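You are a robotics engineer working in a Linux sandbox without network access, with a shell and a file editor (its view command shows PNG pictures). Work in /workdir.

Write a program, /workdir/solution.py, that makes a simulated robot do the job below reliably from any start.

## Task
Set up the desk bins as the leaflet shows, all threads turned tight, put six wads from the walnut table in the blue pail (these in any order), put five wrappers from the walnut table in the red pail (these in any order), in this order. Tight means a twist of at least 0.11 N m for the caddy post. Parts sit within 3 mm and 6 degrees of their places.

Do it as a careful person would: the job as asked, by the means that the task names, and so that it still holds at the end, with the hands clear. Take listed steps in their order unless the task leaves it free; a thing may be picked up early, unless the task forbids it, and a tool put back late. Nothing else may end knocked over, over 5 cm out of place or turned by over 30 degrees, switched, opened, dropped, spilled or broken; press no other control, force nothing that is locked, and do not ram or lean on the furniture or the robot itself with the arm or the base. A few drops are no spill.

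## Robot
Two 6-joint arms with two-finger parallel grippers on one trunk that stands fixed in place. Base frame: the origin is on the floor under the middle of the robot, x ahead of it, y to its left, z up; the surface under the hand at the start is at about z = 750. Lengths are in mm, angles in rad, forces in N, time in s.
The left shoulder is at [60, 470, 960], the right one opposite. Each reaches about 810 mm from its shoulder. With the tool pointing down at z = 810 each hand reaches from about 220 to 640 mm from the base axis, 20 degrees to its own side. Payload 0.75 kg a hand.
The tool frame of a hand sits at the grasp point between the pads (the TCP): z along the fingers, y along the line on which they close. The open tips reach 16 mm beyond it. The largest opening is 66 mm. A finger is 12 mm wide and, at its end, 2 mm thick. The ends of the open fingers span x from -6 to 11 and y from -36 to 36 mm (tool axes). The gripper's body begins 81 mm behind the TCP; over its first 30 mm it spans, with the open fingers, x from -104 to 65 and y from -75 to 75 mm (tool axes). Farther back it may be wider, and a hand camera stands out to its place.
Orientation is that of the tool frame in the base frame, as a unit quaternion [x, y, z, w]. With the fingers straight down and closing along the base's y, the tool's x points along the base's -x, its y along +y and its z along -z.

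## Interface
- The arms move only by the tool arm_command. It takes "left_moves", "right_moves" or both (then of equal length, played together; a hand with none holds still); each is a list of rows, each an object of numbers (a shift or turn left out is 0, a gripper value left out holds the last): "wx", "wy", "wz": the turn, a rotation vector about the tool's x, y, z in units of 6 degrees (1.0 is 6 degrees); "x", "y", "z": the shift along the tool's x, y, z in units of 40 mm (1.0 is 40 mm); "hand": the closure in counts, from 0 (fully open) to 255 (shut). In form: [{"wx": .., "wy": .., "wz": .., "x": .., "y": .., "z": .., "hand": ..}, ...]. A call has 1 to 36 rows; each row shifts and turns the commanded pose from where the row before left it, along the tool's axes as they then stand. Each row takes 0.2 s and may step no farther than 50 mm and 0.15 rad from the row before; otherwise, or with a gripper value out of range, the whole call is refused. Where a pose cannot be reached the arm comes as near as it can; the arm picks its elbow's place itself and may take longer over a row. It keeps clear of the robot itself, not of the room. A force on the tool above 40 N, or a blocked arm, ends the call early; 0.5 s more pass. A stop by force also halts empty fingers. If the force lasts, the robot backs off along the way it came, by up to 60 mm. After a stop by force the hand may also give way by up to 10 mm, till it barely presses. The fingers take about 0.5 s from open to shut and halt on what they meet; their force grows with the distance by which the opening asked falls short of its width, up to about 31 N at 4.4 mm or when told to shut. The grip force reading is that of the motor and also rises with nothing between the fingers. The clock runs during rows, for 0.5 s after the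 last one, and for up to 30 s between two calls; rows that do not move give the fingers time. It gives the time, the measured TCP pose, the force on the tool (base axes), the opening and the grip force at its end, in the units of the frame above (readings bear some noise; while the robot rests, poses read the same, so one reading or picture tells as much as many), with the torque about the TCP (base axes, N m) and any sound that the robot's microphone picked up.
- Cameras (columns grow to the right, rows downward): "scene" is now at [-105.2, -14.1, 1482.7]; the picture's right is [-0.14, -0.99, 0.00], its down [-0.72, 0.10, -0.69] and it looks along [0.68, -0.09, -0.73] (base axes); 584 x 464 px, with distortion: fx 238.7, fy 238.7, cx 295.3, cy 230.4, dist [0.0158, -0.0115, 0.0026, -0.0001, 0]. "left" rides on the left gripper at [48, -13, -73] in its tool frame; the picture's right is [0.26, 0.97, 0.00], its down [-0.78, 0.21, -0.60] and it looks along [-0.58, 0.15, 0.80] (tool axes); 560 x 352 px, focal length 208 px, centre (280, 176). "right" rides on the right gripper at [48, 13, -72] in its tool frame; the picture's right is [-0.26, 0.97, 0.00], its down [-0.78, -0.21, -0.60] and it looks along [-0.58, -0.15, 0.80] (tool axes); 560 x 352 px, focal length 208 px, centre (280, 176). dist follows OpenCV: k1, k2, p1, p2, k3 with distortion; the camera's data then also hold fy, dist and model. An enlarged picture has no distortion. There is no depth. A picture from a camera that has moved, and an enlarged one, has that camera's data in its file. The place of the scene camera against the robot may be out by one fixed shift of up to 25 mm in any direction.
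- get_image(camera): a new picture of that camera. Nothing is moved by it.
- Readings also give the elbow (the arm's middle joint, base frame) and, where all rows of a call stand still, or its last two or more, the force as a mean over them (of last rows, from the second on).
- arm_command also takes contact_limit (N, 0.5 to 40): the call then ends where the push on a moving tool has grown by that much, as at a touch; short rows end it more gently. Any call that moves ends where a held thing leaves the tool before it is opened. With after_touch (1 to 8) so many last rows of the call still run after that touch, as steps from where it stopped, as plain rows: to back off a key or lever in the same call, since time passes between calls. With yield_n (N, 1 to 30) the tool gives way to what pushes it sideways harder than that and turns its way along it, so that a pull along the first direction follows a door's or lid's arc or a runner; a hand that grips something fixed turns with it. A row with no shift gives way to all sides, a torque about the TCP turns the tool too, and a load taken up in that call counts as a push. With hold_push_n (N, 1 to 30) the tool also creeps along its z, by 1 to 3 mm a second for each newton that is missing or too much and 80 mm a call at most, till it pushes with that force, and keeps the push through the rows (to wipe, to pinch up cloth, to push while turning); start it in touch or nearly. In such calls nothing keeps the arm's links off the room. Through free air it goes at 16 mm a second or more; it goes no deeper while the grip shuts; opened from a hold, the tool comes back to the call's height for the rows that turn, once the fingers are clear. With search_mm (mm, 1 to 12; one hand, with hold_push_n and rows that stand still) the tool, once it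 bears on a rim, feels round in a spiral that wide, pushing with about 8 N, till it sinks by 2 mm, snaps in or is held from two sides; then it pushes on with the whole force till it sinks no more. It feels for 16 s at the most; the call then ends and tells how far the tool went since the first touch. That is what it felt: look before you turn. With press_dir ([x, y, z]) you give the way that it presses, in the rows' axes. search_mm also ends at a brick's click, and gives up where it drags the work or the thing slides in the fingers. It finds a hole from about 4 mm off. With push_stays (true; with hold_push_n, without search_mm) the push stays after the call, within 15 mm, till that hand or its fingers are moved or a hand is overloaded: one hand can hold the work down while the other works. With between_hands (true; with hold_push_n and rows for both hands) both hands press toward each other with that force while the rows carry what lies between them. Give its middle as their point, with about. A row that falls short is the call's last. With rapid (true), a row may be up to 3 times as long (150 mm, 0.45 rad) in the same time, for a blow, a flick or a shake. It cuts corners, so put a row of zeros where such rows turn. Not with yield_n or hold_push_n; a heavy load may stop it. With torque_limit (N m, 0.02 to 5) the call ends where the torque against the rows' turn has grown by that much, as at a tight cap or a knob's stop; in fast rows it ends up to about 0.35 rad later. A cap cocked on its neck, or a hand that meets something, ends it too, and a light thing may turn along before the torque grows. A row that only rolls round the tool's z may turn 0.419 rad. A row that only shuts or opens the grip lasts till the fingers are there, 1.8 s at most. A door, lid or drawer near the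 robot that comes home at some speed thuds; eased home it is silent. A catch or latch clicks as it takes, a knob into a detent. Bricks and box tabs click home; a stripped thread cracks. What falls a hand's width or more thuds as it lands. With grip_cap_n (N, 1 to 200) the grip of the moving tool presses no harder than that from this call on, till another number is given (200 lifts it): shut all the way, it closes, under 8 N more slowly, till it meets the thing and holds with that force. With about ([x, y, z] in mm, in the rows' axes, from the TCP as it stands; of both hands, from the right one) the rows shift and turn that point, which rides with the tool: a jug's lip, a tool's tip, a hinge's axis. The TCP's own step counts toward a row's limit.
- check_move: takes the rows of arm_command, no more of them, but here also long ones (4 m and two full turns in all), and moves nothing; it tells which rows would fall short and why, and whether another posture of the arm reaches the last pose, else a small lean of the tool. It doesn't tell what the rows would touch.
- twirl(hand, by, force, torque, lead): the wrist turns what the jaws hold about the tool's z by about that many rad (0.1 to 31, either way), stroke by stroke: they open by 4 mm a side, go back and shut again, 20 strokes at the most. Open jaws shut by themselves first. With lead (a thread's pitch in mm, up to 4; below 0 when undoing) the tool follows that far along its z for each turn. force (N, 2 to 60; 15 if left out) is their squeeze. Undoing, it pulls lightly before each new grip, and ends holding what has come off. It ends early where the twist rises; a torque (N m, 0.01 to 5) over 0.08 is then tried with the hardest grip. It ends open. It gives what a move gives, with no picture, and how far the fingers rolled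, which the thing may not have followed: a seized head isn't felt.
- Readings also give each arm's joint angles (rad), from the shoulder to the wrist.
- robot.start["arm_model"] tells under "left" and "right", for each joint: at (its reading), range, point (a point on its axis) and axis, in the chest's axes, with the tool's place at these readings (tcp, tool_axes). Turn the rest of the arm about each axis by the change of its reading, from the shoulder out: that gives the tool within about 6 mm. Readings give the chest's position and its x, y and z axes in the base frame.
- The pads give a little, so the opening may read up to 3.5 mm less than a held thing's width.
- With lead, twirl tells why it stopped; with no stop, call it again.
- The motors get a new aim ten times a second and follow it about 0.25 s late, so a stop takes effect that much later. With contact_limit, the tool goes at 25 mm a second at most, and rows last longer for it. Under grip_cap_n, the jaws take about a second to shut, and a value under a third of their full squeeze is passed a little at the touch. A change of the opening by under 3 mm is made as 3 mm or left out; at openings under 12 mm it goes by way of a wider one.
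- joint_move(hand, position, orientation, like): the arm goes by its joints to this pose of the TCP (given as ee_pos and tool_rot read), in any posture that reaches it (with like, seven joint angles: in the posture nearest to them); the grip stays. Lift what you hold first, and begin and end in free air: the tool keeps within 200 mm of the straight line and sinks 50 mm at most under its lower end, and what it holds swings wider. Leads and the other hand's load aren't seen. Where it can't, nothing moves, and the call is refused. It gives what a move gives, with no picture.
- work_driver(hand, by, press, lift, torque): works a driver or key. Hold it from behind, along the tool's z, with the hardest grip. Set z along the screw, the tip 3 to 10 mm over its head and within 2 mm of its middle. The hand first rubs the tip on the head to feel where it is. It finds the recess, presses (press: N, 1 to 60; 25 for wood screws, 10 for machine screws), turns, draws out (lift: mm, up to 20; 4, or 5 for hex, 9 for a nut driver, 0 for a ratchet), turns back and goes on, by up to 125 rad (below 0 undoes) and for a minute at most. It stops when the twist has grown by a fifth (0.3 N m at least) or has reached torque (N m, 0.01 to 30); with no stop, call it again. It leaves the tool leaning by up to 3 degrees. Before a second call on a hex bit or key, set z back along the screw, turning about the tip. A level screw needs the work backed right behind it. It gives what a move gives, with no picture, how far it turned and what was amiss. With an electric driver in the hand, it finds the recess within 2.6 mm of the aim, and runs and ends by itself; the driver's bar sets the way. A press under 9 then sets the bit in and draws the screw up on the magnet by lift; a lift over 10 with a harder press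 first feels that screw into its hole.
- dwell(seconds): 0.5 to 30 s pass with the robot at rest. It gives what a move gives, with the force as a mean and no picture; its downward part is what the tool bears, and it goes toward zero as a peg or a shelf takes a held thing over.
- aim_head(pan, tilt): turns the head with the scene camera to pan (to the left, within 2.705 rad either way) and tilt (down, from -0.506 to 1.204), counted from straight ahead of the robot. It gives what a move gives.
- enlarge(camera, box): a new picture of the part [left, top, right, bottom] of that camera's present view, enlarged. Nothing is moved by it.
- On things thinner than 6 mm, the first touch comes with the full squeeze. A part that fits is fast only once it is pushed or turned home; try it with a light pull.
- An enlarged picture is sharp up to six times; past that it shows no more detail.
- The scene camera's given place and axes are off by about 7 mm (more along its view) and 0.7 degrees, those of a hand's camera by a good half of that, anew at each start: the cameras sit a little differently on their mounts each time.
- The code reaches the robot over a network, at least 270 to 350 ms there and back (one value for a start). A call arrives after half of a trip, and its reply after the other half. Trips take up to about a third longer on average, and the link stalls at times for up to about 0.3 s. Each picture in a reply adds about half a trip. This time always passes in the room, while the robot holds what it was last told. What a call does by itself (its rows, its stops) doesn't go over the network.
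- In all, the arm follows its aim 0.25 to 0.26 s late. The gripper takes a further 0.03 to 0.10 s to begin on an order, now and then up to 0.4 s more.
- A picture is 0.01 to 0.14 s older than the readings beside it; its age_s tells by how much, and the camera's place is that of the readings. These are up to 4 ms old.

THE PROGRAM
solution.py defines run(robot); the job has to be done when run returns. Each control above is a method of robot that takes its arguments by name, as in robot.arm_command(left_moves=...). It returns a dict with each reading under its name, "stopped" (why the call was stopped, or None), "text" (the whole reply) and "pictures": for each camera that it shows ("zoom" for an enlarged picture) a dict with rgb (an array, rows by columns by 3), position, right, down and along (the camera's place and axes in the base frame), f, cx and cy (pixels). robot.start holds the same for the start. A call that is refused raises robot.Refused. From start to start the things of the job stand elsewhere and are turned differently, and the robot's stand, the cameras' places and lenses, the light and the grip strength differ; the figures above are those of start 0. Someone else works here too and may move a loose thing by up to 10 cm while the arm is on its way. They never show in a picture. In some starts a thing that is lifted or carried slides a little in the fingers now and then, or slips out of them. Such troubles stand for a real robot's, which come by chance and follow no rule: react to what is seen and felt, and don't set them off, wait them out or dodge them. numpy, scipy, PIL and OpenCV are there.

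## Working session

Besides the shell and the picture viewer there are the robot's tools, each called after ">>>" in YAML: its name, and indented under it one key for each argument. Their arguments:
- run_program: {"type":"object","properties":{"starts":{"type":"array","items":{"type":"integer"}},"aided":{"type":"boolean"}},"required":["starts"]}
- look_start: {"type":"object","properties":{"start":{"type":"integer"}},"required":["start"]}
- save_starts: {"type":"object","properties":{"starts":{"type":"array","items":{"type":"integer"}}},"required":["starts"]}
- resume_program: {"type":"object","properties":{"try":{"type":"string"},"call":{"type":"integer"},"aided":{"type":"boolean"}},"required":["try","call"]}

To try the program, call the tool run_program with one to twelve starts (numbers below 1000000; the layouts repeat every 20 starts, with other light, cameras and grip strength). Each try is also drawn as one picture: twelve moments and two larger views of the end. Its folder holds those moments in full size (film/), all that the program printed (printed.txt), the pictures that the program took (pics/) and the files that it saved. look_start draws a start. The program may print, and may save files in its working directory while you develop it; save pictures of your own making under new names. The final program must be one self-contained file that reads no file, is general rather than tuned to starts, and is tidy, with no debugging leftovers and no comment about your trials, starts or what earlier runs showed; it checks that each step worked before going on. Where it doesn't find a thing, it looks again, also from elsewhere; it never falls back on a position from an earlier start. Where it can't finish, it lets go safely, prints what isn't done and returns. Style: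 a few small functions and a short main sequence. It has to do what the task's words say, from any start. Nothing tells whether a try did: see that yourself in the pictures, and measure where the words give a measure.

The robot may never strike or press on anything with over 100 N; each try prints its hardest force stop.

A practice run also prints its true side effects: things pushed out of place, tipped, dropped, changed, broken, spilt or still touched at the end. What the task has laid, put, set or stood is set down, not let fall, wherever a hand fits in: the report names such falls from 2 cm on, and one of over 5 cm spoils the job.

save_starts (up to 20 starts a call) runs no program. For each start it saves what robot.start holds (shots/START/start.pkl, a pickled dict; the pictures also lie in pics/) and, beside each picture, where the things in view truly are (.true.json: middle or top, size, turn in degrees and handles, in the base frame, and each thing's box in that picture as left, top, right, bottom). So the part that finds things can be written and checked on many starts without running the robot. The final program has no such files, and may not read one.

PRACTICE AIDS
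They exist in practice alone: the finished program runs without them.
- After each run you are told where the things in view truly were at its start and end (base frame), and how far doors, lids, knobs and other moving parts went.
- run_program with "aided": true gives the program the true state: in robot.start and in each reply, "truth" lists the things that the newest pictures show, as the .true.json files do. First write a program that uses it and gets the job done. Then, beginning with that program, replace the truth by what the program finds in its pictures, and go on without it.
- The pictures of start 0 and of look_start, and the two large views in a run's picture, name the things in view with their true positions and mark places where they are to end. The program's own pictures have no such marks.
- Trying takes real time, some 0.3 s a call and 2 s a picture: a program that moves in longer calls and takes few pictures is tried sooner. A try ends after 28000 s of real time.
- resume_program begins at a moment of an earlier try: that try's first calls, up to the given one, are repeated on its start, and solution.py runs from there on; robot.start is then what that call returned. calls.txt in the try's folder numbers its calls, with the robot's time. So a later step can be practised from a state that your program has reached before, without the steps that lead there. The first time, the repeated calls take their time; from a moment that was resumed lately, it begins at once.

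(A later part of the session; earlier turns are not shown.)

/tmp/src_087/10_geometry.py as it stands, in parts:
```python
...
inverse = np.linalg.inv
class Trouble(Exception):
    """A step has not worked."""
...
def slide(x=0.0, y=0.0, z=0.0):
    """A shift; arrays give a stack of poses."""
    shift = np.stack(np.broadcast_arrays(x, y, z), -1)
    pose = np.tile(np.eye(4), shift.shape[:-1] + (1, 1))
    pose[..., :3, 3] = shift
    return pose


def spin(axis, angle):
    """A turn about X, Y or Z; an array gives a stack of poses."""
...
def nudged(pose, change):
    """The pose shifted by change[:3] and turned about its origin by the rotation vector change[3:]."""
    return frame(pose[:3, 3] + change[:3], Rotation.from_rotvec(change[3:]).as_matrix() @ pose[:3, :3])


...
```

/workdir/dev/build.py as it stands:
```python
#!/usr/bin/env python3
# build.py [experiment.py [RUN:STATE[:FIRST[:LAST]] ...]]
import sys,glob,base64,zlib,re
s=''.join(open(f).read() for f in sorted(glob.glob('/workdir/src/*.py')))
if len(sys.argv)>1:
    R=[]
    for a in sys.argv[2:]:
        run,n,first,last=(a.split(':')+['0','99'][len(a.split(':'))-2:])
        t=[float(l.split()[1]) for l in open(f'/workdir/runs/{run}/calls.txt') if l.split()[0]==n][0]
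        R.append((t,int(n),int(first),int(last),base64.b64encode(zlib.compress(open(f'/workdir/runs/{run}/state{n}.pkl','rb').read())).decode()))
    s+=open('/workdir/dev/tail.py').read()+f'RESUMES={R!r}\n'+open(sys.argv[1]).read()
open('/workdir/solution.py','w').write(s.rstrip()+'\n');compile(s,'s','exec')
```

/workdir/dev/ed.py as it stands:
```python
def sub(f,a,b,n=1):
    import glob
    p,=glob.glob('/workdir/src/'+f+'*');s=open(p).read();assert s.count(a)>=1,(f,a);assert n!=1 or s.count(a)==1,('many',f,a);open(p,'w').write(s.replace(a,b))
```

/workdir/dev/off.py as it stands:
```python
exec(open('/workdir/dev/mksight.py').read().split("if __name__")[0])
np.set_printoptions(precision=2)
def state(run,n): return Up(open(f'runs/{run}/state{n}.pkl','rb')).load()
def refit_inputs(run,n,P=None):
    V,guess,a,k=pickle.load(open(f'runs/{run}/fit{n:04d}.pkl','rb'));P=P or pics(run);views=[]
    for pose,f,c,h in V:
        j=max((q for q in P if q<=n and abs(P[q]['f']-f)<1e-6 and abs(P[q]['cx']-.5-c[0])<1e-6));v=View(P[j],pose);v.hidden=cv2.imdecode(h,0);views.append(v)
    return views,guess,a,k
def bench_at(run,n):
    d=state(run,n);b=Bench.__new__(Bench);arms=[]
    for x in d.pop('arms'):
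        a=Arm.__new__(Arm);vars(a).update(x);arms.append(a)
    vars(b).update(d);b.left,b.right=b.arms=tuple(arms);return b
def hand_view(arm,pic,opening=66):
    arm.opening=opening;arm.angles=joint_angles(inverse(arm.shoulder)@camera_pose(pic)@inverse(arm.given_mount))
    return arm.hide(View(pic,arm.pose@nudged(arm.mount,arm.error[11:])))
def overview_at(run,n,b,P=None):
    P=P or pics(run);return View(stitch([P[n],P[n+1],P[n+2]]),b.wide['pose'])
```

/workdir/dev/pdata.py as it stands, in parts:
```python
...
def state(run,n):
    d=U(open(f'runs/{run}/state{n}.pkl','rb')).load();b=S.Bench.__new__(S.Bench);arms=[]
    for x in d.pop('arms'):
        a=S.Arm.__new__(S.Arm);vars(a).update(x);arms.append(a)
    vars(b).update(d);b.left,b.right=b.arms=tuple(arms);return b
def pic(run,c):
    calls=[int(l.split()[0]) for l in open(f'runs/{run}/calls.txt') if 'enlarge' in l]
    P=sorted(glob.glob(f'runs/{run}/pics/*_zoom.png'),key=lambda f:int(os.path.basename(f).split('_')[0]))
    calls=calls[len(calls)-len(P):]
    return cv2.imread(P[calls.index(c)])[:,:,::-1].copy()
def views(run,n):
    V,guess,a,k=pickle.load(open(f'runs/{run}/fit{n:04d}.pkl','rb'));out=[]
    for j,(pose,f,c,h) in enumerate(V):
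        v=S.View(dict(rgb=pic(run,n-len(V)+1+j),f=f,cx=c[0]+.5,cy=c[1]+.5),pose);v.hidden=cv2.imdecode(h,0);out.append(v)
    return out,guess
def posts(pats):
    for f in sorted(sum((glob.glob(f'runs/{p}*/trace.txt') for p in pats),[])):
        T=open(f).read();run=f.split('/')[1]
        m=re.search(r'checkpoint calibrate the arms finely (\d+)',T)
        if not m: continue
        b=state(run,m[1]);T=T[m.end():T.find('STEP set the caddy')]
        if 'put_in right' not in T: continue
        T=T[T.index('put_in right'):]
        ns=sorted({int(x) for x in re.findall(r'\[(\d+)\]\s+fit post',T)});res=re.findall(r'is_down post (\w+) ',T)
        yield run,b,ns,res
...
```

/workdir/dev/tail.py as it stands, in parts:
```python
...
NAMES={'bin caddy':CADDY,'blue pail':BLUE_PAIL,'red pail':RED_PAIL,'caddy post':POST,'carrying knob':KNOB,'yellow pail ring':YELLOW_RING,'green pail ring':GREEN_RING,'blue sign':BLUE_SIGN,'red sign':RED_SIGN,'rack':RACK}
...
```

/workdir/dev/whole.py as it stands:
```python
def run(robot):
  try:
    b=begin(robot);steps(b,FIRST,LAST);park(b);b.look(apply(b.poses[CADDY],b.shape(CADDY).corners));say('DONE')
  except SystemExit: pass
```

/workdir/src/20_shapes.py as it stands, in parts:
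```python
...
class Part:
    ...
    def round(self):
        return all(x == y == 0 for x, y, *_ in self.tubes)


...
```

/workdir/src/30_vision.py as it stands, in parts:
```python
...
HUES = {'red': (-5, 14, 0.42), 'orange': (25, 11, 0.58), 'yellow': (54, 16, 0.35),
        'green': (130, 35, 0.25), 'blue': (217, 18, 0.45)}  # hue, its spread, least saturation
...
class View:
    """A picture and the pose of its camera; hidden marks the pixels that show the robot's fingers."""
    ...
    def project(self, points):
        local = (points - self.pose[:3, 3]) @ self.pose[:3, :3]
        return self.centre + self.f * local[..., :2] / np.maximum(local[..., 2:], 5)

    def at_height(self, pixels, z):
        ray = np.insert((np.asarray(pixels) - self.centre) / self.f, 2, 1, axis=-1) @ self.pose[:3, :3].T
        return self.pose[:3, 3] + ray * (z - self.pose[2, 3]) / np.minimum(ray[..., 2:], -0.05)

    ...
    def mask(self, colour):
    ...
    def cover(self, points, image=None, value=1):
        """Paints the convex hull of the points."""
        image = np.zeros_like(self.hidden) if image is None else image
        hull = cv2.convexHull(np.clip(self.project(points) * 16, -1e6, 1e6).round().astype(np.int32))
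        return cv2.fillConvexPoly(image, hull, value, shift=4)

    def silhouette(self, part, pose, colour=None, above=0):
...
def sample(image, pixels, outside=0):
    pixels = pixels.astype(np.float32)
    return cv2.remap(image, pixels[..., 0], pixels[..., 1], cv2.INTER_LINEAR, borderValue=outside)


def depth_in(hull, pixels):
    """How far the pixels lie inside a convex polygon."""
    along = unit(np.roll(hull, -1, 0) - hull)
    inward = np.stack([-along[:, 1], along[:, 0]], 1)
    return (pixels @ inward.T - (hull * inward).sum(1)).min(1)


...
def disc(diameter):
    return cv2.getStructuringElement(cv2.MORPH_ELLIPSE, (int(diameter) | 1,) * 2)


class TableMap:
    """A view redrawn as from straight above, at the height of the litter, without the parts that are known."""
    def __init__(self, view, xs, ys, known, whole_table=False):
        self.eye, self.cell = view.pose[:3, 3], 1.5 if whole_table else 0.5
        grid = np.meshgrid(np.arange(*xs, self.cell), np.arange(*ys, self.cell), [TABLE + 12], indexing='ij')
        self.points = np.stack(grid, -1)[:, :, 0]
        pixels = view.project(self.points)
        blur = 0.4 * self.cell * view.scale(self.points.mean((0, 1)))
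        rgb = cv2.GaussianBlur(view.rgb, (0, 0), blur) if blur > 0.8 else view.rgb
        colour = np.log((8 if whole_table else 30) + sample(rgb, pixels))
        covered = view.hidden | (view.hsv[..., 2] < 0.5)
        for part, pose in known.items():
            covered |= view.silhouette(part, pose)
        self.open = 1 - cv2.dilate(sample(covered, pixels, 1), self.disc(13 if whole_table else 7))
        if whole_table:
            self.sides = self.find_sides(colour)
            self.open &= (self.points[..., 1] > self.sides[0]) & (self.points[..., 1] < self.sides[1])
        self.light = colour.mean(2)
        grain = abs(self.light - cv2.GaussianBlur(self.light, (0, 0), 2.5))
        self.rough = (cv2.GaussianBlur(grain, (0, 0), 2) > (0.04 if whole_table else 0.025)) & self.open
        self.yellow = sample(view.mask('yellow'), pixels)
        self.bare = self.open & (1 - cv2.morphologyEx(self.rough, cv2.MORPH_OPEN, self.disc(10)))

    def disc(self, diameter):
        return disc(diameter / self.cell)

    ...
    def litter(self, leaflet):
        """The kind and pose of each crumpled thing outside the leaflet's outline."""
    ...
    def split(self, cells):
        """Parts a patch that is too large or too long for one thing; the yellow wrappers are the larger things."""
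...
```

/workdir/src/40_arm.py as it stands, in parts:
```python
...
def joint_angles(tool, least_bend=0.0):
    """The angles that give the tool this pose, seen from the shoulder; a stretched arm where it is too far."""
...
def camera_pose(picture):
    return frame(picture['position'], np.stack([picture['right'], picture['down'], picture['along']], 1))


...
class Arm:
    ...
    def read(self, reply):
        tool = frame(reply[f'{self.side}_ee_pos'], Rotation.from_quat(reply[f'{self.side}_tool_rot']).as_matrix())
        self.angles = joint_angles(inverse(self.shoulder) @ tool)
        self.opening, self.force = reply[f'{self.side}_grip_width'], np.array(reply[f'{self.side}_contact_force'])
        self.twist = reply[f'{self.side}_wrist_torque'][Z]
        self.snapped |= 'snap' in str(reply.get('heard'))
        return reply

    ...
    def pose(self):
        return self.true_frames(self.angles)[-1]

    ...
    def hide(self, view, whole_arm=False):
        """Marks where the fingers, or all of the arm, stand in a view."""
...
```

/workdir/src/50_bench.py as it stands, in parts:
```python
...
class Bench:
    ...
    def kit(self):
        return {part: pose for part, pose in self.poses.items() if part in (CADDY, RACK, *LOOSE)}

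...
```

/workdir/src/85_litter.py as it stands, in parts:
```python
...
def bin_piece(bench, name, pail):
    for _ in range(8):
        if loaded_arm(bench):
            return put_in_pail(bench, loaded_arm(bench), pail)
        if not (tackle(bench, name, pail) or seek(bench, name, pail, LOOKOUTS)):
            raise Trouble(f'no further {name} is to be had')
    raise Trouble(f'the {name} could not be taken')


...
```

```bash
cd /workdir && W=170 dev/tr.sh 092_start172 848 872 | grep -v "joint\|fit caddy" | head -30; W=390 dev/pic.py 092_start172:764,792,793,798,808,824,842,848 4; sed -n 1,60p src/30_vision.py | head -12
```

```text
[848] > look_down_on <[600. 280. 750.] y0.0 t0.0>
[849] arm_c r n=7 p=[ 279.3 -517.7 1083.2] F=[ 2.9 -0.2 3.5] w=65.8 T=-0.02 t=1445.4
[851] arm_c l n=22 p=[ 574.4 265.7 1045.1] F=[-5.8 2.2 -1.5] w=66.1 T=0.03 t=1451.7
[852] > close_in left wad . <[ 0. 0. 17.] y-120.0 t40.0>
[853] arm_c l n=36 p=[634.3 161.5 845.1] F=[ 1.3 -0.3 1.6] w=66.1 T=-0.08 t=1460.4
[854] arm_c l n=4 p=[640.7 163.8 832.3] F=[ 1.7 -1.7 1.2] w=66.1 T=-0.07 t=1462.0
[855] = examine left wad -> True 0.1s
[856] arm_c l n=4 p=[656.2 146.4 796.9] F=[-7.1 3.5 1.2] w=66.1 T=0.09 t=1464.2
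[856] settle [-1.1 1.6 2.4 0.2 0. -0.1] -> [-1.1 1.6 2.4 0.2 0. -0.1] 0
[856] trim [0.0, 0.0] obs [1.41, -0.62]
[857] arm_c l n=5 {'contact_limit': 10} p=[667.9 131.3 775.9] F=[-7.4 3.7 1.2] w=66.1 T=0.06 t=1466.4
[858] arm_c l n=1 p=[667.6 131.1 773.5] F=[-7.9 3.4 2.5] w=66.1 T=0.02 t=1467.4
[859] arm_c l n=1 p=[667.8 130.8 770.6] F=[-7.7 3.6 2.6] w=66.1 T=-0.02 t=1468.5
[860] arm_c l n=1 p=[668.3 130.4 770.5] F=[-7.5 3.1 2.8] w=66.1 T=0.0 t=1469.5
[861] arm_c l n=1 p=[669.5 129.8 770.6] F=[-9.7 3.9 4.5] w=66.1 T=-0.11 t=1470.6
[862] arm_c l n=1 p=[670.2 129.4 770.6] F=[-9.3 5.4 7.2] w=66.1 T=-0.2 t=1471.6
[863] arm_c l n=1 {'grip_cap_n': 12} p=[669.2 122.9 770.2] F=[-0.7 -0.1 7.1] w=25.8 T=-0.02 t=1475.8
[863] weigh [0.0, 0.0] -> [-0.21, -0.35]
[864] arm_c l n=2 p=[669.7 122.9 770.6] F=[ 7.6 -3.2 -1.4] w=25.5 T=-0.08 t=1477.1
[865] arm_c l n=1 {'grip_cap_n': 20} p=[669.5 123. 770.9] F=[ 2.3 -1. -1.1] w=24.1 T=0.03 t=1478.6
[866] arm_c l n=4 p=[667.9 124. 784.2] F=[ 5.9 -2.9 -2.8] w=24.1 T=0.05 t=1480.3
[866] = seek wad blue pail a(9, 4, 4) -> True 1.7s
[866] > put_in_pail left blue pail
[866] > way_into left blue pail 34.10
[866] = way_into left blue pail 34.10 -> (a(18, 6),<[365. 76.6 882. ] y142.9 t8.0>,.) 0.5s
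[867] arm_c l n=29 p=[358.4 86.4 921.9] F=[ 3.4 -4.7 0.1] w=24.1 T=0.04 t=1487.5
[870] arm_c l n=10 p=[366.9 64.1 850.3] F=[-3.5 4.1 -0.2] w=24.1 T=-0.03 t=1491.8
[871] arm_c l n=1 p=[366.6 63.1 850. ] F=[-0.6 3.3 0.1] w=34.2 T=-0.02 t=1493.1
[872] arm_c l n=6 p=[358.8 72.2 919.2] F=[ 0.6 0.1 -3.1] w=34.2 T=0.02 t=1495.1
# ---------------------------------------------------------------- seeing

HUES = {'red': (-5, 14, 0.42), 'orange': (25, 11, 0.58), 'yellow': (54, 16, 0.35),
        'green': (130, 35, 0.25), 'blue': (217, 18, 0.45)}  # hue, its spread, least saturation
ON_TABLE = np.array([30, 30, 0.01, 1e-5, 1e-5, 0.3])  # how far a pose may differ from its guess
STANDING = np.array([30, 30, 3, 1e-5, 1e-5, 0.3])
AHEAD = np.array([5, 0.01, 0.01, 1e-5, 1e-5, 1e-5])
FREE = np.array([30, 30, 30, 0.3, 0.3, 0.3])


class View:
    """A picture and the pose of its camera; hidden marks the pixels that show the robot's fingers."""
```

View /tmp/m.png

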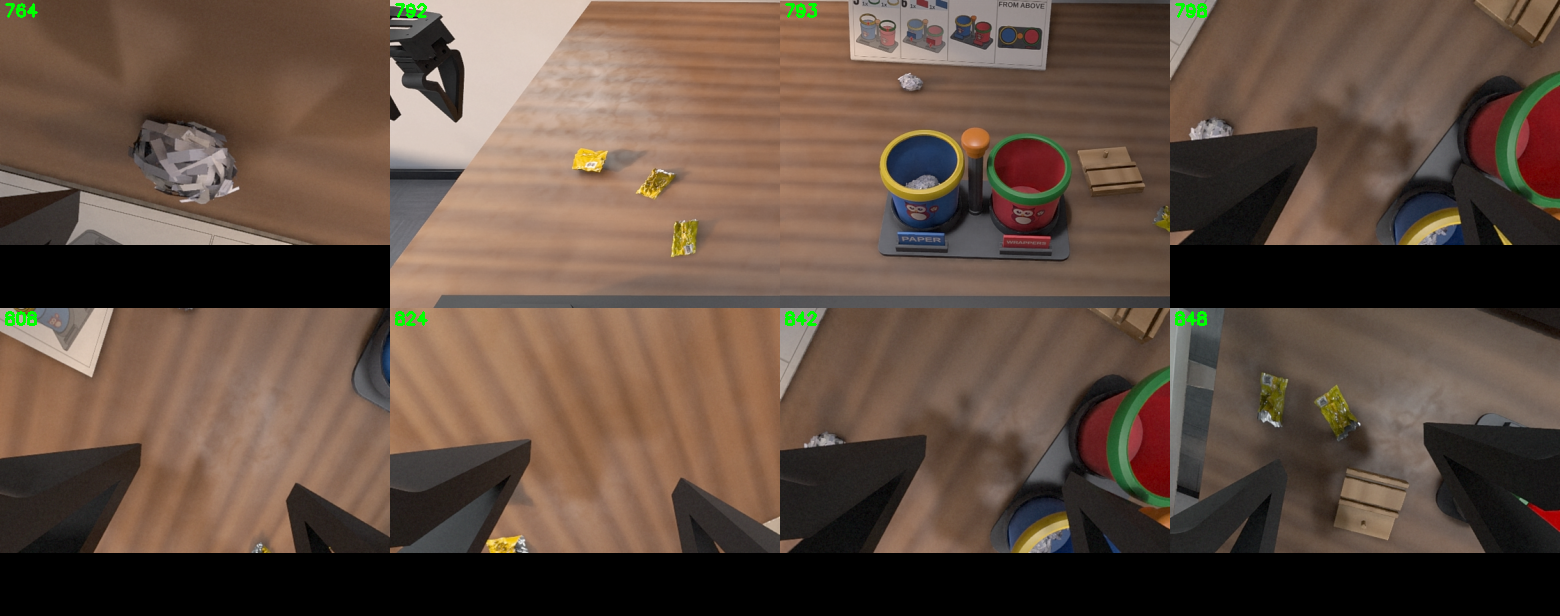

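```bash
cd /workdir && cat >> dev/pdata.py <<'E'
import json
def picture(run,c):
    calls=[int(l.split()[0]) for l in open(f'runs/{run}/calls.txt') if 'enlarge' in l]
    P=sorted(glob.glob(f'runs/{run}/pics/*_zoom.png'),key=lambda f:int(os.path.basename(f).split('_')[0]))
    f=P[calls[len(calls)-len(P):].index(c)];j=json.load(open(f[:-3]+'json'));j['rgb']=cv2.imread(f)[:,:,::-1].copy();return j
def handview(run,c,arm,opening=66):
    p=picture(run,c);arm.opening=opening
    arm.angles=S.joint_angles(S.inverse(arm.shoulder)@S.camera_pose(p)@S.inverse(arm.given_mount))
    return arm.hide(S.View(p,arm.pose@S.nudged(arm.mount,arm.error[11:])))
E
cat > /tmp/r.py <<'E'
exec(open('/workdir/dev/pdata.py').read())
j=picture('092_start172',764);print({k:v for k,v in j.items() if k!='rgb'})
E
python3 /tmp/r.py; ls dev
```

```text
{'position': [534.3, 121.2, 849.2], 'right': [-0.1317, 0.9654, -0.2251], 'down': [0.2011, 0.2484, 0.9476], 'along': [0.9706, 0.0795, -0.2269], 'f': 468.3, 'cx': 274.5, 'cy': 395.3, 'age_s': 0.029}
an1.py
an2.py
an3.py
an4.py
base.py
build.py
cal_005_start13.pkl
cal_005_start9.pkl
cams009.pkl
e1.py
e2.py
e3.py
e4.py
e5.py
e6.py
ed.py
ends.py
fitcaddy.py
fitfinger.py
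hist.py
kin.py
layouts.pkl
lib.py
lit.pkl
m1.py
m2.py
mklay.py
mklit.py
mksight.py
mock.py
mont.py
off.py
ov.py
owl.py
pdata.py
pic.py
post.py
ring.py
ring2.py
rs.sh
sight005.pkl
sight023.pkl
slips.py
t1.py
t10.py
t11.py
t12.py
t13.py
t14.py
t15.py
t2.py
t3.py
t4.py
t5.py
t6.py
t7.py
t8.py
t9.py
tables.py
tail.py
tlit.py
tr.sh
vt.py
wd.py
whole.py
wr.py
x1.py
x2.py
x3.py
x4.py
x5.py
x6.py
x7.py
xlit.py
```

```bash
cd /workdir && cat > /tmp/r.py <<'E'
exec(open('/workdir/dev/pdata.py').read())
b=state('092_start172',764);arm=b.left
v=handview('092_start172',764,arm);guess=b.decoys[-1];span=np.array([-75,75])
m=S.TableMap(v,guess[0,3]+span,guess[1,3]+span,b.kit())
print(guess[:3,3],list(m.litter(b.leaflet)))
outside=S.depth_in(b.leaflet,m.points[...,:2].reshape(-1,2)).reshape(m.open.shape)<-2
solid=cv2.morphologyEx((m.rough|m.yellow&m.open)&outside,cv2.MORPH_CLOSE,m.disc(8));o=cv2.morphologyEx(solid,cv2.MORPH_OPEN,m.disc(19))
rgb=S.sample(v.rgb,v.project(m.points))[...,::-1]
cv2.imwrite('/tmp/m.png',np.hstack([rgb,np.dstack([m.rough*255,outside*100,m.open*100]),np.dstack([o*255]*3)]))
patch=o>0;around=m.light[(cv2.dilate(o,m.disc(22))>patch)&(m.open>0)];print(np.percentile(m.light[patch],85),np.median(around),patch.sum()/4)
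for c in m.split(np.argwhere(patch)): print(len(c)/4,np.sqrt(np.linalg.eigvalsh(np.cov(c.T)))/2,np.percentile(m.light[tuple(c.T)],[50,85,95]))
E
python3 /tmp/r.py
```

```text
[667.8 131.3 750. ] [][ WARN:0@0.383] global loadsave.cpp:1063 imwrite_ Unsupported depth image for selected encoder is fallbacked to CV_8U.
Traceback (most recent call last):
  File "/tmp/r.py", line 10, in <module>
    patch=o>0;around=m.light[(cv2.dilate(o,m.disc(22))>patch)&(m.open>0)];print(np.percentile(m.light[patch],85),np.median(around),patch.sum()/4)
                                                                                ~~~~~~~~~~~~~^^^^^^^^^^^^^^^^^^^
IndexError: index -1 is out of bounds for axis 0 with size 0
```

View /tmp/m.png

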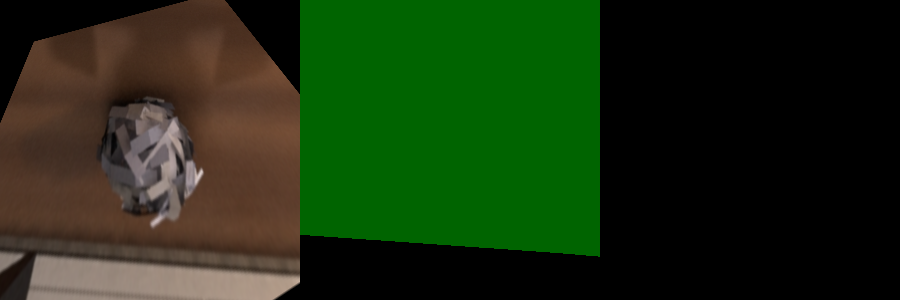

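```bash
cd /workdir && python3 - <<'E'
exec(open('dev/ed.py').read())
sub('30','''        """Paints the convex hull of the points."""
        image = np.zeros_like(self.hidden) if image is None else image
        hull = cv2.convexHull(np.clip(self.project(points) * 16, -1e6, 1e6).round().astype(np.int32))
        return cv2.fillConvexPoly(image, hull, value, shift=4)
''','''        """Paints the convex hull of the points, as far as it lies before the camera."""
        image = np.zeros_like(self.hidden) if image is None else image
        depth = (points - self.pose[:3, 3]) @ self.pose[:3, 2:3] - 5
        ahead = depth[:, 0] > 0
        if not ahead.any():
            return image
        cuts = points[ahead] + (points[~ahead, None] - points[ahead]) * depth[ahead] / (depth[ahead] - depth[~ahead, None])
        pixels = self.project(np.vstack([points[ahead], *cuts]))
        return cv2.fillConvexPoly(image, cv2.convexHull((pixels * 16).round().astype(np.int32)), value, shift=4)
''')
sub('85','''            raise Trouble(f'no further {name} is to be had')''','''            bench.decoys.clear()
            raise Trouble(f'no further {name} is to be had')''')
E
grep -n "cover(" src/*; python3 dev/build.py dev/whole.py; python3 /tmp/r.py
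```

```text
src/30_vision.py:47:    def cover(self, points, image=None, value=1):
src/30_vision.py:61:            area = self.cover(apply(pose, piece.above(above)))
src/30_vision.py:63:                area &= self.cover(apply(pose, piece.window))
src/40_arm.py:228:            view.cover(apply(self.pose, fingers), view.hidden)
src/40_arm.py:232:                view.cover(apply(pose, block(*box)), view.hidden)
src/90_main.py:7:def recover(bench):
src/90_main.py:27:                recover(bench)
[667.8 131.3 750. ] [('wad', array([[ -0.9,   0.4,   0. , 671.9],
       [ -0.4,  -0.9,   0. , 131.2],
       [  0. ,   0. ,   1. , 750. ],
       [  0. ,   0. ,   0. ,   1. ]]))]
5.040728 4.4333878 2717.0
2717.0 [12.6 17.4] [4.6 5.  5.2][ WARN:0@0.353] global loadsave.cpp:1063 imwrite_ Unsupported depth image for selected encoder is fallbacked to CV_8U.
```

View /tmp/m.png

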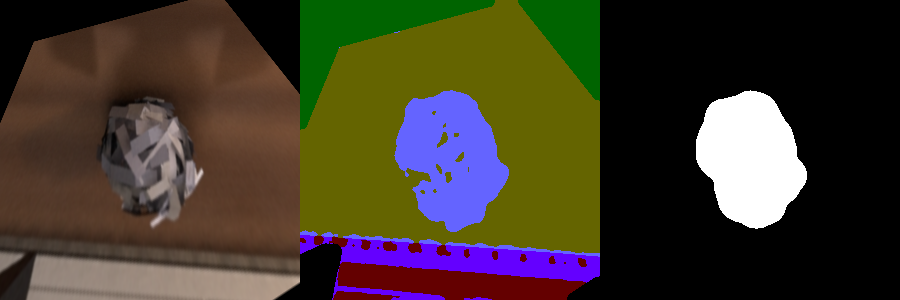

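```bash
cd /workdir && python3 - <<'E'
exec(open('dev/ed.py').read())
sub('30','@ self.pose[:3, 2:3] - 5\n','@ self.pose[:3, 2:3] - 20\n')
E
python3 dev/build.py dev/whole.py; cat > /tmp/r.py <<'E'
exec(open('/workdir/dev/pdata.py').read())
T=[]
for f in sorted(sum((glob.glob(f'runs/{p}*/trace.txt') for p in sys.argv[1:]),[])):
    run=f.split('/')[1];txt=open(f).read()
    if run=='090_start161': continue
    for m in re.finditer(r'> examine (\w+) (wad|wrapper)\n\[(\d+)\] ! examine',txt):
        n=int(m[3])
        try: b=state(run,n);arm=getattr(b,m[1]);v=handview(run,n,arm)
        except Exception as e: print(run,n,repr(e)[:60]);continue
        guess=b.decoys[-1];span=np.array([-75,75])
        L=list(S.TableMap(v,guess[0,3]+span,guess[1,3]+span,b.kit()).litter(b.leaflet))
        im=cv2.resize(picture(run,n)['rgb'][...,::-1],(264,166));cv2.putText(im,f'{run[:3]} {run[9:]} {n} {m[2]} {[l[0] for l in L]}',(2,14),0,.42,(0,255,0),1);T.append(im)
T+=[T[0]*0]*(-len(T)%6);cv2.imwrite('/tmp/m.png',np.vstack([np.hstack(T[i:i+6]) for i in range(0,len(T),6)]));print(len(T))
E
python3 /tmp/r.py 086 090 092
```

```text
18
```

View /tmp/m.png

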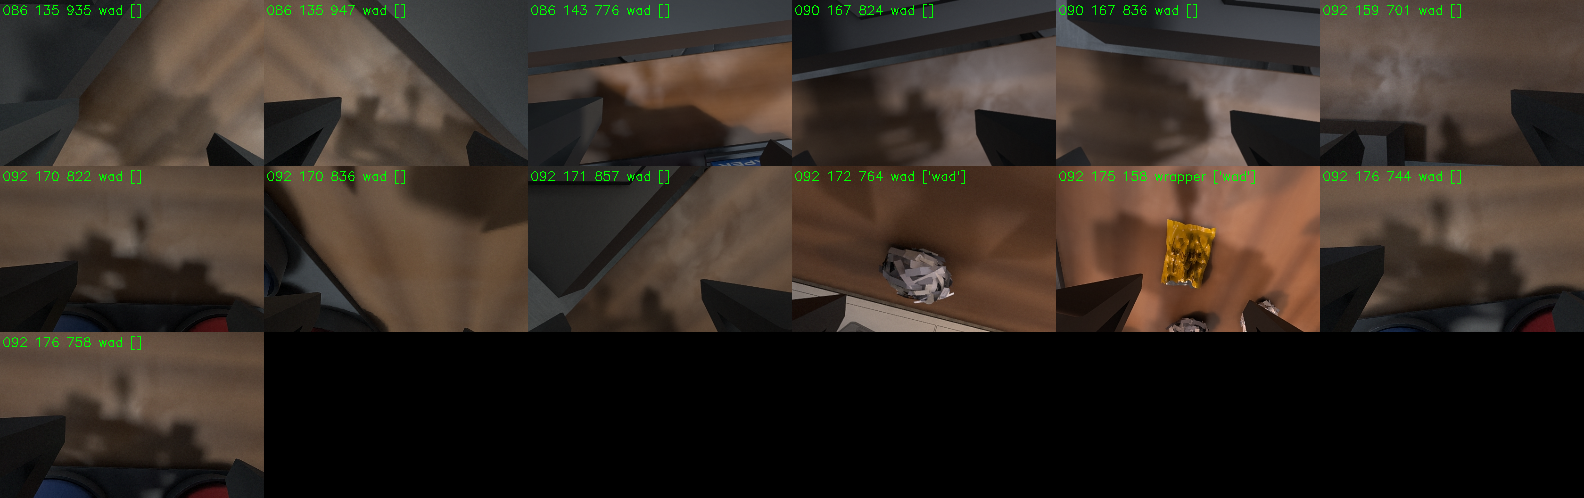

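```bash
cd /workdir && cat > /tmp/r.py <<'E'
exec(open('/workdir/dev/pdata.py').read())
from multiprocessing import Pool
def job(f):
    run=f.split('/')[1];txt=open(f).read();out=[]
    cps=[int(x) for x in re.findall(r'checkpoint .* (\d+)\n',txt)]
    ms=list(re.finditer(r'> examine (\w+) (wad|wrapper)\n\[(\d+)\] [!=] examine',txt))
    seen={}
    for m in ms:
        n=int(m[3]);key=m[1],m[2]
        seen[key]=seen.get(key,0)+1
        if seen[key]>3 and not(run=='092_start175'): continue
        try: b=state(run,min(c for c in cps if c>=n));arm=getattr(b,m[1]);v=handview(run,n,arm)
        except Exception as e: continue
        h,w=v.hidden.shape;c=v.at_height(np.array([w/2,h/2]),762);span=np.array([-75,75])
        M=S.TableMap(v,c[0]+span,c[1]+span,{})
        solid=cv2.morphologyEx(cv2.morphologyEx(M.rough|M.yellow&M.open,cv2.MORPH_CLOSE,M.disc(8)),cv2.MORPH_OPEN,M.disc(19))
        k,lab=cv2.connectedComponents(solid);l=lab[120:180,120:180];l=l[l>0]
        if len(l)<1500: continue
        patch=lab==np.bincount(l).argmax();patch&=np.hypot(*(np.indices(patch.shape)-150))<70
        around=(cv2.dilate(patch.astype(np.uint8),M.disc(30))>solid)&(M.open>0)
        rgb=S.sample(v.rgb,v.project(M.points))
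        out.append((run,n,m[1],m[2],M.yellow[patch].mean(),rgb[patch][::7],rgb[around][::11]))
    return out
F=sorted(sum((glob.glob(f'runs/{p}*/trace.txt') for p in ('079','081','082','086','090','092')),[]))
with Pool(2) as P: R=sum(P.map(job,F),[])
pickle.dump(R,open('/tmp/col.pkl','wb'));print(len(F),len(R))
E
time python3 /tmp/r.py; cat > /tmp/r2.py <<'E'
import pickle,numpy as np,cv2
np.set_printoptions(precision=2,suppress=True,linewidth=200)
R=pickle.load(open('/tmp/col.pkl','rb'))
def hsv(a): return cv2.cvtColor(a[None].astype(np.float32),cv2.COLOR_RGB2HSV)[0]
for kind in('wad','wrapper'):
    L=[r for r in R if r[3]==kind];y=np.array([r[4] for r in L]);print(kind,len(L),np.percentile(y,[0,1,5,25,50,75,95,99,100]))
    for r in sorted(L,key=lambda r:r[4] if kind=='wrapper' else -r[4])[:8]:
        a,t=hsv(r[5]),hsv(r[6]);print('  ',r[:3],round(r[4],2),'hue',np.percentile(a[:,0],[25,50,75]),'sat',np.percentile(a[:,1],[25,50,75]),'table hue',np.percentile(t[:,0],[50,95]),'sat',np.percentile(t[:,1],[50,95]))
T=np.array([np.r_[np.percentile(hsv(r[6])[:,0],[50,90]),np.percentile(hsv(r[6])[:,1],[50,90])] for r in R]);print(np.percentile(T,[0,1,5,50,95,99,100],axis=0))
E
python3 /tmp/r2.py
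```

```text
72 748
wad 345 [0.   0.   0.   0.   0.   0.   0.   0.   0.02]
   ('079_start103', 806, 'right') 0.02 hue [ 46.47 209.59 211.87] sat [0.28 0.33 0.37] table hue [36.81 49.3 ] sat [0.21 0.32]
   ('082_start131', 772, 'right') 0.0 hue [115.94 204.45 208.46] sat [0.15 0.18 0.26] table hue [29.78 33.77] sat [0.35 0.44]
   ('086_start139', 674, 'right') 0.0 hue [ 36.09 215.83 219.83] sat [0.1  0.14 0.23] table hue [25.97 29.32] sat [0.36 0.49]
   ('081_start124', 72, 'left') 0.0 hue [ 34.55 216.9  228.39] sat [0.03 0.07 0.12] table hue [26.43 27.75] sat [0.34 0.46]
   ('079_start104', 757, 'right') 0.0 hue [213.47 217.21 219.79] sat [0.18 0.21 0.26] table hue [25.27 30.25] sat [0.38 0.45]
   ('082_start144', 74, 'left') 0.0 hue [179.65 217.47 221.25] sat [0.06 0.11 0.17] table hue [24.93 27.96] sat [0.24 0.57]
   ('082_start129', 66, 'left') 0.0 hue [126.59 213.21 216.5 ] sat [0.19 0.24 0.29] table hue [27.86 31.56] sat [0.37 0.44]
   ('086_start136', 763, 'right') 0.0 hue [203.62 216.75 222.01] sat [0.09 0.14 0.2 ] table hue [24.36 28.01] sat [0.29 0.44]
wrapper 403 [0.13 0.48 0.61 0.68 0.73 0.79 0.85 0.88 0.92]
   ('092_start175', 158, 'left') 0.13 hue [31.67 35.63 37.18] sat [0.8  0.93 0.97] table hue [20.49 21.57] sat [0.59 0.64]
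   ('092_start175', 1018, 'left') 0.25 hue [28.03 36.28 38.06] sat [0.67 0.9  0.96] table hue [20.95 22.04] sat [0.62 0.66]
   ('092_start175', 962, 'left') 0.39 hue [35.45 37.33 39.12] sat [0.88 0.94 0.97] table hue [20.17 21.97] sat [0.52 0.69]
   ('082_start119', 65, 'right') 0.41 hue [28.53 37.58 41.13] sat [0.59 0.84 0.93] table hue [23.03 24.79] sat [0.54 0.62]
   ('092_start175', 978, 'left') 0.48 hue [34.56 38.43 40.38] sat [0.44 0.86 0.94] table hue [19.42 21.09] sat [0.45 0.55]
   ('092_start172', 160, 'left') 0.52 hue [34.35 39.86 43.52] sat [0.7  0.89 0.96] table hue [23.33 26.51] sat [0.54 0.68]
   ('092_start172', 184, 'left') 0.53 hue [34.68 39.   41.31] sat [0.7  0.91 0.97] table hue [23.28 25.09] sat [0.6  0.67]
   ('079_start99', 65, 'right') 0.58 hue [34.   43.22 46.45] sat [0.49 0.76 0.93] table hue [24.43 25.99] sat [0.5  0.56]
[[ 18.15  20.25   0.19   0.23]
 [ 20.13  21.39   0.22   0.29]
 [ 21.25  23.57   0.27   0.33]
 [ 25.01  27.12   0.38   0.45]
 [ 29.21  32.46   0.51   0.58]
 [ 33.42 185.99   0.58   0.64]
 [ 39.37 217.8    0.62   0.67]]
real	0m17.956s
user	0m31.442s
sys	0m1.775s
```

```bash
cd /workdir && cat > /tmp/r2.py <<'E'
import pickle,numpy as np,cv2
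np.set_printoptions(precision=2,suppress=True,linewidth=200)
R=pickle.load(open('/tmp/col.pkl','rb'))
def hsv(a): return cv2.cvtColor(a[None].astype(np.float32),cv2.COLOR_RGB2HSV)[0]
def y(a,lo,s): 
    h=hsv(a);return (((abs(h[:,0]-54)<16)&(h[:,1]>.35)|(h[:,0]>lo)&(h[:,0]<60)&(h[:,1]>s))&(h[:,2]>14)).mean()
for lo,s in((99,1),(30,.75),(30,.8),(32,.75),(28,.8)):
    print(lo,s)
    for kind in('wad','wrapper'): print('  ',kind,np.percentile([y(r[5],lo,s) for r in R if r[3]==kind],[0,1,5,50,95,99,100]))
    print('   table round wads',np.percentile([y(r[6],lo,s) for r in R if r[3]=='wad'],[50,95,99,100]))
E
python3 /tmp/r2.py; cat dev/tlit.py | head -40
```

```text
99 1
   wad [0.   0.   0.   0.   0.   0.   0.02]
   wrapper [0.13 0.49 0.61 0.73 0.85 0.88 0.92]
   table round wads [0.   0.   0.   0.01]
30 0.75
   wad [0.   0.   0.   0.   0.   0.   0.02]
   wrapper [0.59 0.6  0.63 0.74 0.86 0.89 0.92]
   table round wads [0.   0.   0.   0.01]
30 0.8
   wad [0.   0.   0.   0.   0.   0.   0.02]
   wrapper [0.57 0.6  0.63 0.73 0.86 0.89 0.92]
   table round wads [0.   0.   0.   0.01]
32 0.75
   wad [0.   0.   0.   0.   0.   0.   0.02]
   wrapper [0.58 0.6  0.63 0.73 0.86 0.89 0.92]
   table round wads [0.   0.   0.   0.01]
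28 0.8
   wad [0.   0.   0.   0.   0.   0.   0.02]
   wrapper [0.59 0.6  0.63 0.74 0.86 0.89 0.92]
   table round wads [0.   0.   0.   0.01]
exec(open('/workdir/dev/off.py').read())
D=pickle.load(open('dev/lit.pkl','rb'));BY={p.name:p for p in NAMES.values()};ims=[]
for run,c,name,pic,pose,h,g,kit in D[int(sys.argv[1]):int(sys.argv[2])]:
    v=View(pic,pose);v.hidden=cv2.imdecode(h,0);m=TableMap(v,g[0]+np.array([-75,75]),g[1]+np.array([-75,75]),{BY[n]:q for n,q in kit.items()})
    im=np.clip(255*(sample(v.rgb,v.project(m.points))[...,::-1]/255)**.6,0,255).astype(np.uint8).copy();im[m.open==0]//=2
    im[cv2.morphologyEx(m.rough.astype(np.uint8),cv2.MORPH_GRADIENT,disc(3))>0]=(0,0,255)
    for n,p in m.litter():
        q=lambda x:tuple(int(k) for k in((apply(p,x)-m.points[0,0])[1::-1]/m.cell))
        cv2.line(im,q([-30,0,0]),q([30,0,0]),(255,0,0) if n=='wad' else (0,255,0),3);cv2.line(im,q([0,-15,0]),q([0,15,0]),(255,0,0) if n=='wad' else (0,255,0),3)
    im=cv2.resize(im[30:-30,30:-30],(150,150),interpolation=cv2.INTER_AREA);cv2.putText(im,f'{run[9:]}:{c}',(2,12),0,.4,(255,255,255),1);ims.append(im)
grid(ims,9)
```

```bash
cd /workdir && python3 - <<'E'
exec(open('dev/ed.py').read())
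sub('30',"""'yellow': (54, 16, 0.35),
        'green'""","""'gold': (45, 15, 0.75), 'yellow': (54, 16, 0.35),
        'green'""")
sub('30',"self.yellow = sample(view.mask('yellow'), pixels)","self.yellow = sample(view.mask('yellow') | view.mask('gold'), pixels)")
E
python3 dev/build.py dev/whole.py; cat > /tmp/r.py <<'E'
exec(open('/workdir/dev/pdata.py').read())
from multiprocessing import Pool
BY={p.name:p for p in S.NAMES.values()}
def job(f):
    run=f.split('/')[1];txt=open(f).read();out=[];cnt={}
    last={}
    for m in re.finditer(r'\[(\d+)\]\s+fit (\w+ (?:ring|pail|sign)|knob) <\[(.*?)\] y(\S+) t(\S+)> .*share (\S+)',txt): last[int(m[1])]=m
    for n,m in last.items():
        if float(m[5])>3 or float(m[6])<.4: continue
        cnt[m[2]]=cnt.get(m[2],0)+1
        if cnt[m[2]]>5: continue
        try: V,guess=views(run,n)
        except Exception: continue
        part=BY[m[2]];xyz=np.array(m[3].split(),float);pose=S.slide(*xyz)@S.spin(2,float(m[4])*S.DEG)
        for v in V:
            a=cv2.erode(v.silhouette(part,pose,part.colour,part.sunk),S.disc(7))&(v.hidden==0)
            if a.sum()<400: continue
            h=v.hsv[a>0];mid=S.HUES[part.colour][0];h[:,0]=(h[:,0]-mid+180)%360-180+mid
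            out.append((run,n,part.name,'scene' if v.pose[2,3]>1350 else 'hand',v.mask(part.colour)[a>0].mean(),np.percentile(h,[25,50,75],axis=0),float(m[6])))
    return out
F=sorted(sum((glob.glob(f'runs/{p}*/trace.txt') for p in ('079','081','082','086','090','092')),[]))
with Pool(2) as P: R=sum(P.map(job,F),[])
np.set_printoptions(precision=2,suppress=True,linewidth=200)
for c in('red','orange','yellow','green','blue'):
  for cam in('scene','hand'):
    L=[r for r in R if BY[r[2]].colour==c and r[3]==cam];M=np.array([r[5][1] for r in L])
    print(c,cam,S.HUES[c],len(L),'frac',np.percentile([r[4] for r in L],[0,1,5,50]),'hue',np.percentile(M[:,0],[0,1,50,99,100]).round(),'sat',np.percentile(M[:,1],[0,1,5,50]))
    for r in sorted(L,key=lambda r:r[4])[:2]: print('     ',r[:3],round(r[4],2),r[5][:,0].round(),r[5][:,1],r[6])
E
time python3 /tmp/r.py
```

```text
multiprocessing.pool.RemoteTraceback: 
"""
Traceback (most recent call last):
  File "/tmp/r.py", line 18, in job
    h=v.hsv[a>0];mid=S.HUES[part.colour][0];h[:,0]=(h[:,0]-mid+180)%360-180+mid
      ~~~~~^^^^^
IndexError: boolean index did not match indexed array along axis 0; size of axis is 462 but size of corresponding boolean axis is 352
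"""

The above exception was the direct cause of the following exception:

Traceback (most recent call last):
  File "/tmp/r.py", line 22, in <module>
    with Pool(2) as P: R=sum(P.map(job,F),[])
                             ~~~~~^^^^^^^
IndexError: boolean index did not match indexed array along axis 0; size of axis is 462 but size of corresponding boolean axis is 352

real	0m3.638s
user	0m5.795s
sys	0m0.449s
```

```bash
cd /workdir && sed -i 's/        for v in V:/        for v in (v for v in V if v.hidden.shape==v.rgb.shape[:2]):/' /tmp/r.py && time python3 /tmp/r.py
```

```text
red scene (-5, 14, 0.42) 484 frac [0.65 0.7  0.75 0.89] hue [-9. -7. -3.  5.  6.] sat [0.64 0.65 0.69 0.73]
      ('082_start127', 45, 'red sign') 0.65 [-5.  3. 13.] [0.61 0.67 0.71] 0.99
      ('082_start127', 69, 'red sign') 0.66 [-5.  3. 13.] [0.61 0.67 0.71] 0.97
red hand (-5, 14, 0.42) 294 frac [0.63 0.69 0.86 0.99] hue [-5. -5. -3.  0.  2.] sat [0.69 0.69 0.74 0.82]
      ('090_start158', 762, 'red sign') 0.63 [ 0.  1. 13.] [0.56 0.73 0.74] 1.0
      ('090_start168', 650, 'red sign') 0.64 [-2. -1.  8.] [0.43 0.73 0.75] 1.0
orange scene (25, 11, 0.58) 84 frac [0.57 0.57 0.58 0.92] hue [23. 23. 25. 28. 29.] sat [0.65 0.65 0.65 0.78]
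      ('092_start174', 47, 'knob') 0.57 [23. 25. 34.] [0.3  0.66 0.84] 0.6
      ('092_start174', 16, 'knob') 0.57 [23. 25. 34.] [0.3  0.66 0.85] 0.6
orange hand (25, 11, 0.58) 222 frac [0.66 0.73 0.82 0.95] hue [22. 23. 26. 29. 31.] sat [0.65 0.7  0.74 0.81]
      ('082_start122', 274, 'knob') 0.66 [25. 28. 33.] [0.51 0.7  0.83] 0.62
      ('086_start139', 289, 'knob') 0.71 [29. 30. 32.] [0.57 0.65 0.73] 1.0
yellow scene (54, 16, 0.35) 74 frac [0.82 0.82 0.83 0.95] hue [44. 45. 49. 52. 53.] sat [0.65 0.67 0.73 0.78]
      ('092_start174', 46, 'yellow ring') 0.82 [45. 48. 50.] [0.4  0.78 0.89] 0.74
      ('092_start174', 15, 'yellow ring') 0.83 [45. 48. 50.] [0.4  0.78 0.89] 0.74
yellow hand (54, 16, 0.35) 143 frac [0.82 0.85 0.88 0.94] hue [40. 41. 49. 57. 60.] sat [0.55 0.62 0.71 0.78]
      ('081_start124', 501, 'yellow ring') 0.82 [47. 49. 50.] [0.68 0.8  0.88] 0.91
      ('092_start175', 583, 'yellow ring') 0.85 [39. 40. 41.] [0.82 0.87 0.89] 0.86
green scene (130, 35, 0.25) 71 frac [0.92 0.92 0.93 0.94] hue [125. 126. 131. 136. 136.] sat [0.61 0.61 0.63 0.66]
      ('079_start99', 511, 'green ring') 0.92 [125. 129. 131.] [0.58 0.63 0.68] 0.99
      ('081_start124', 577, 'green ring') 0.93 [120. 126. 128.] [0.54 0.62 0.67] 0.92
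green hand (130, 35, 0.25) 145 frac [0.62 0.78 0.86 0.94] hue [125. 125. 132. 139. 140.] sat [0.54 0.59 0.62 0.65]
      ('081_start121', 1810, 'green ring') 0.62 [130. 132. 205.] [0.1  0.59 0.63] 0.92
      ('090_start158', 665, 'green ring') 0.74 [ 80. 125. 129.] [0.27 0.54 0.67] 0.92
blue scene (217, 18, 0.45) 540 frac [0.26 0.3  0.33 0.76] hue [211. 214. 220. 327. 350.] sat [0.25 0.26 0.32 0.68]
      ('092_start172', 67, 'blue sign') 0.26 [231. 246. 274.] [0.24 0.36 0.5 ] 0.94
      ('092_start172', 45, 'blue sign') 0.27 [230. 247. 274.] [0.24 0.36 0.5 ] 0.93
blue hand (217, 18, 0.45) 278 frac [0.15 0.6  0.69 0.98] hue [214. 215. 219. 221. 224.] sat [0.43 0.55 0.61 0.81]
      ('092_start175', 759, 'blue sign') 0.15 [223. 224. 357.] [0.27 0.43 0.44] 1.0
      ('090_start168', 703, 'blue sign') 0.57 [218. 219. 278.] [0.15 0.63 0.65] 1.0
real	0m26.037s
user	0m43.249s
sys	0m3.992s
```

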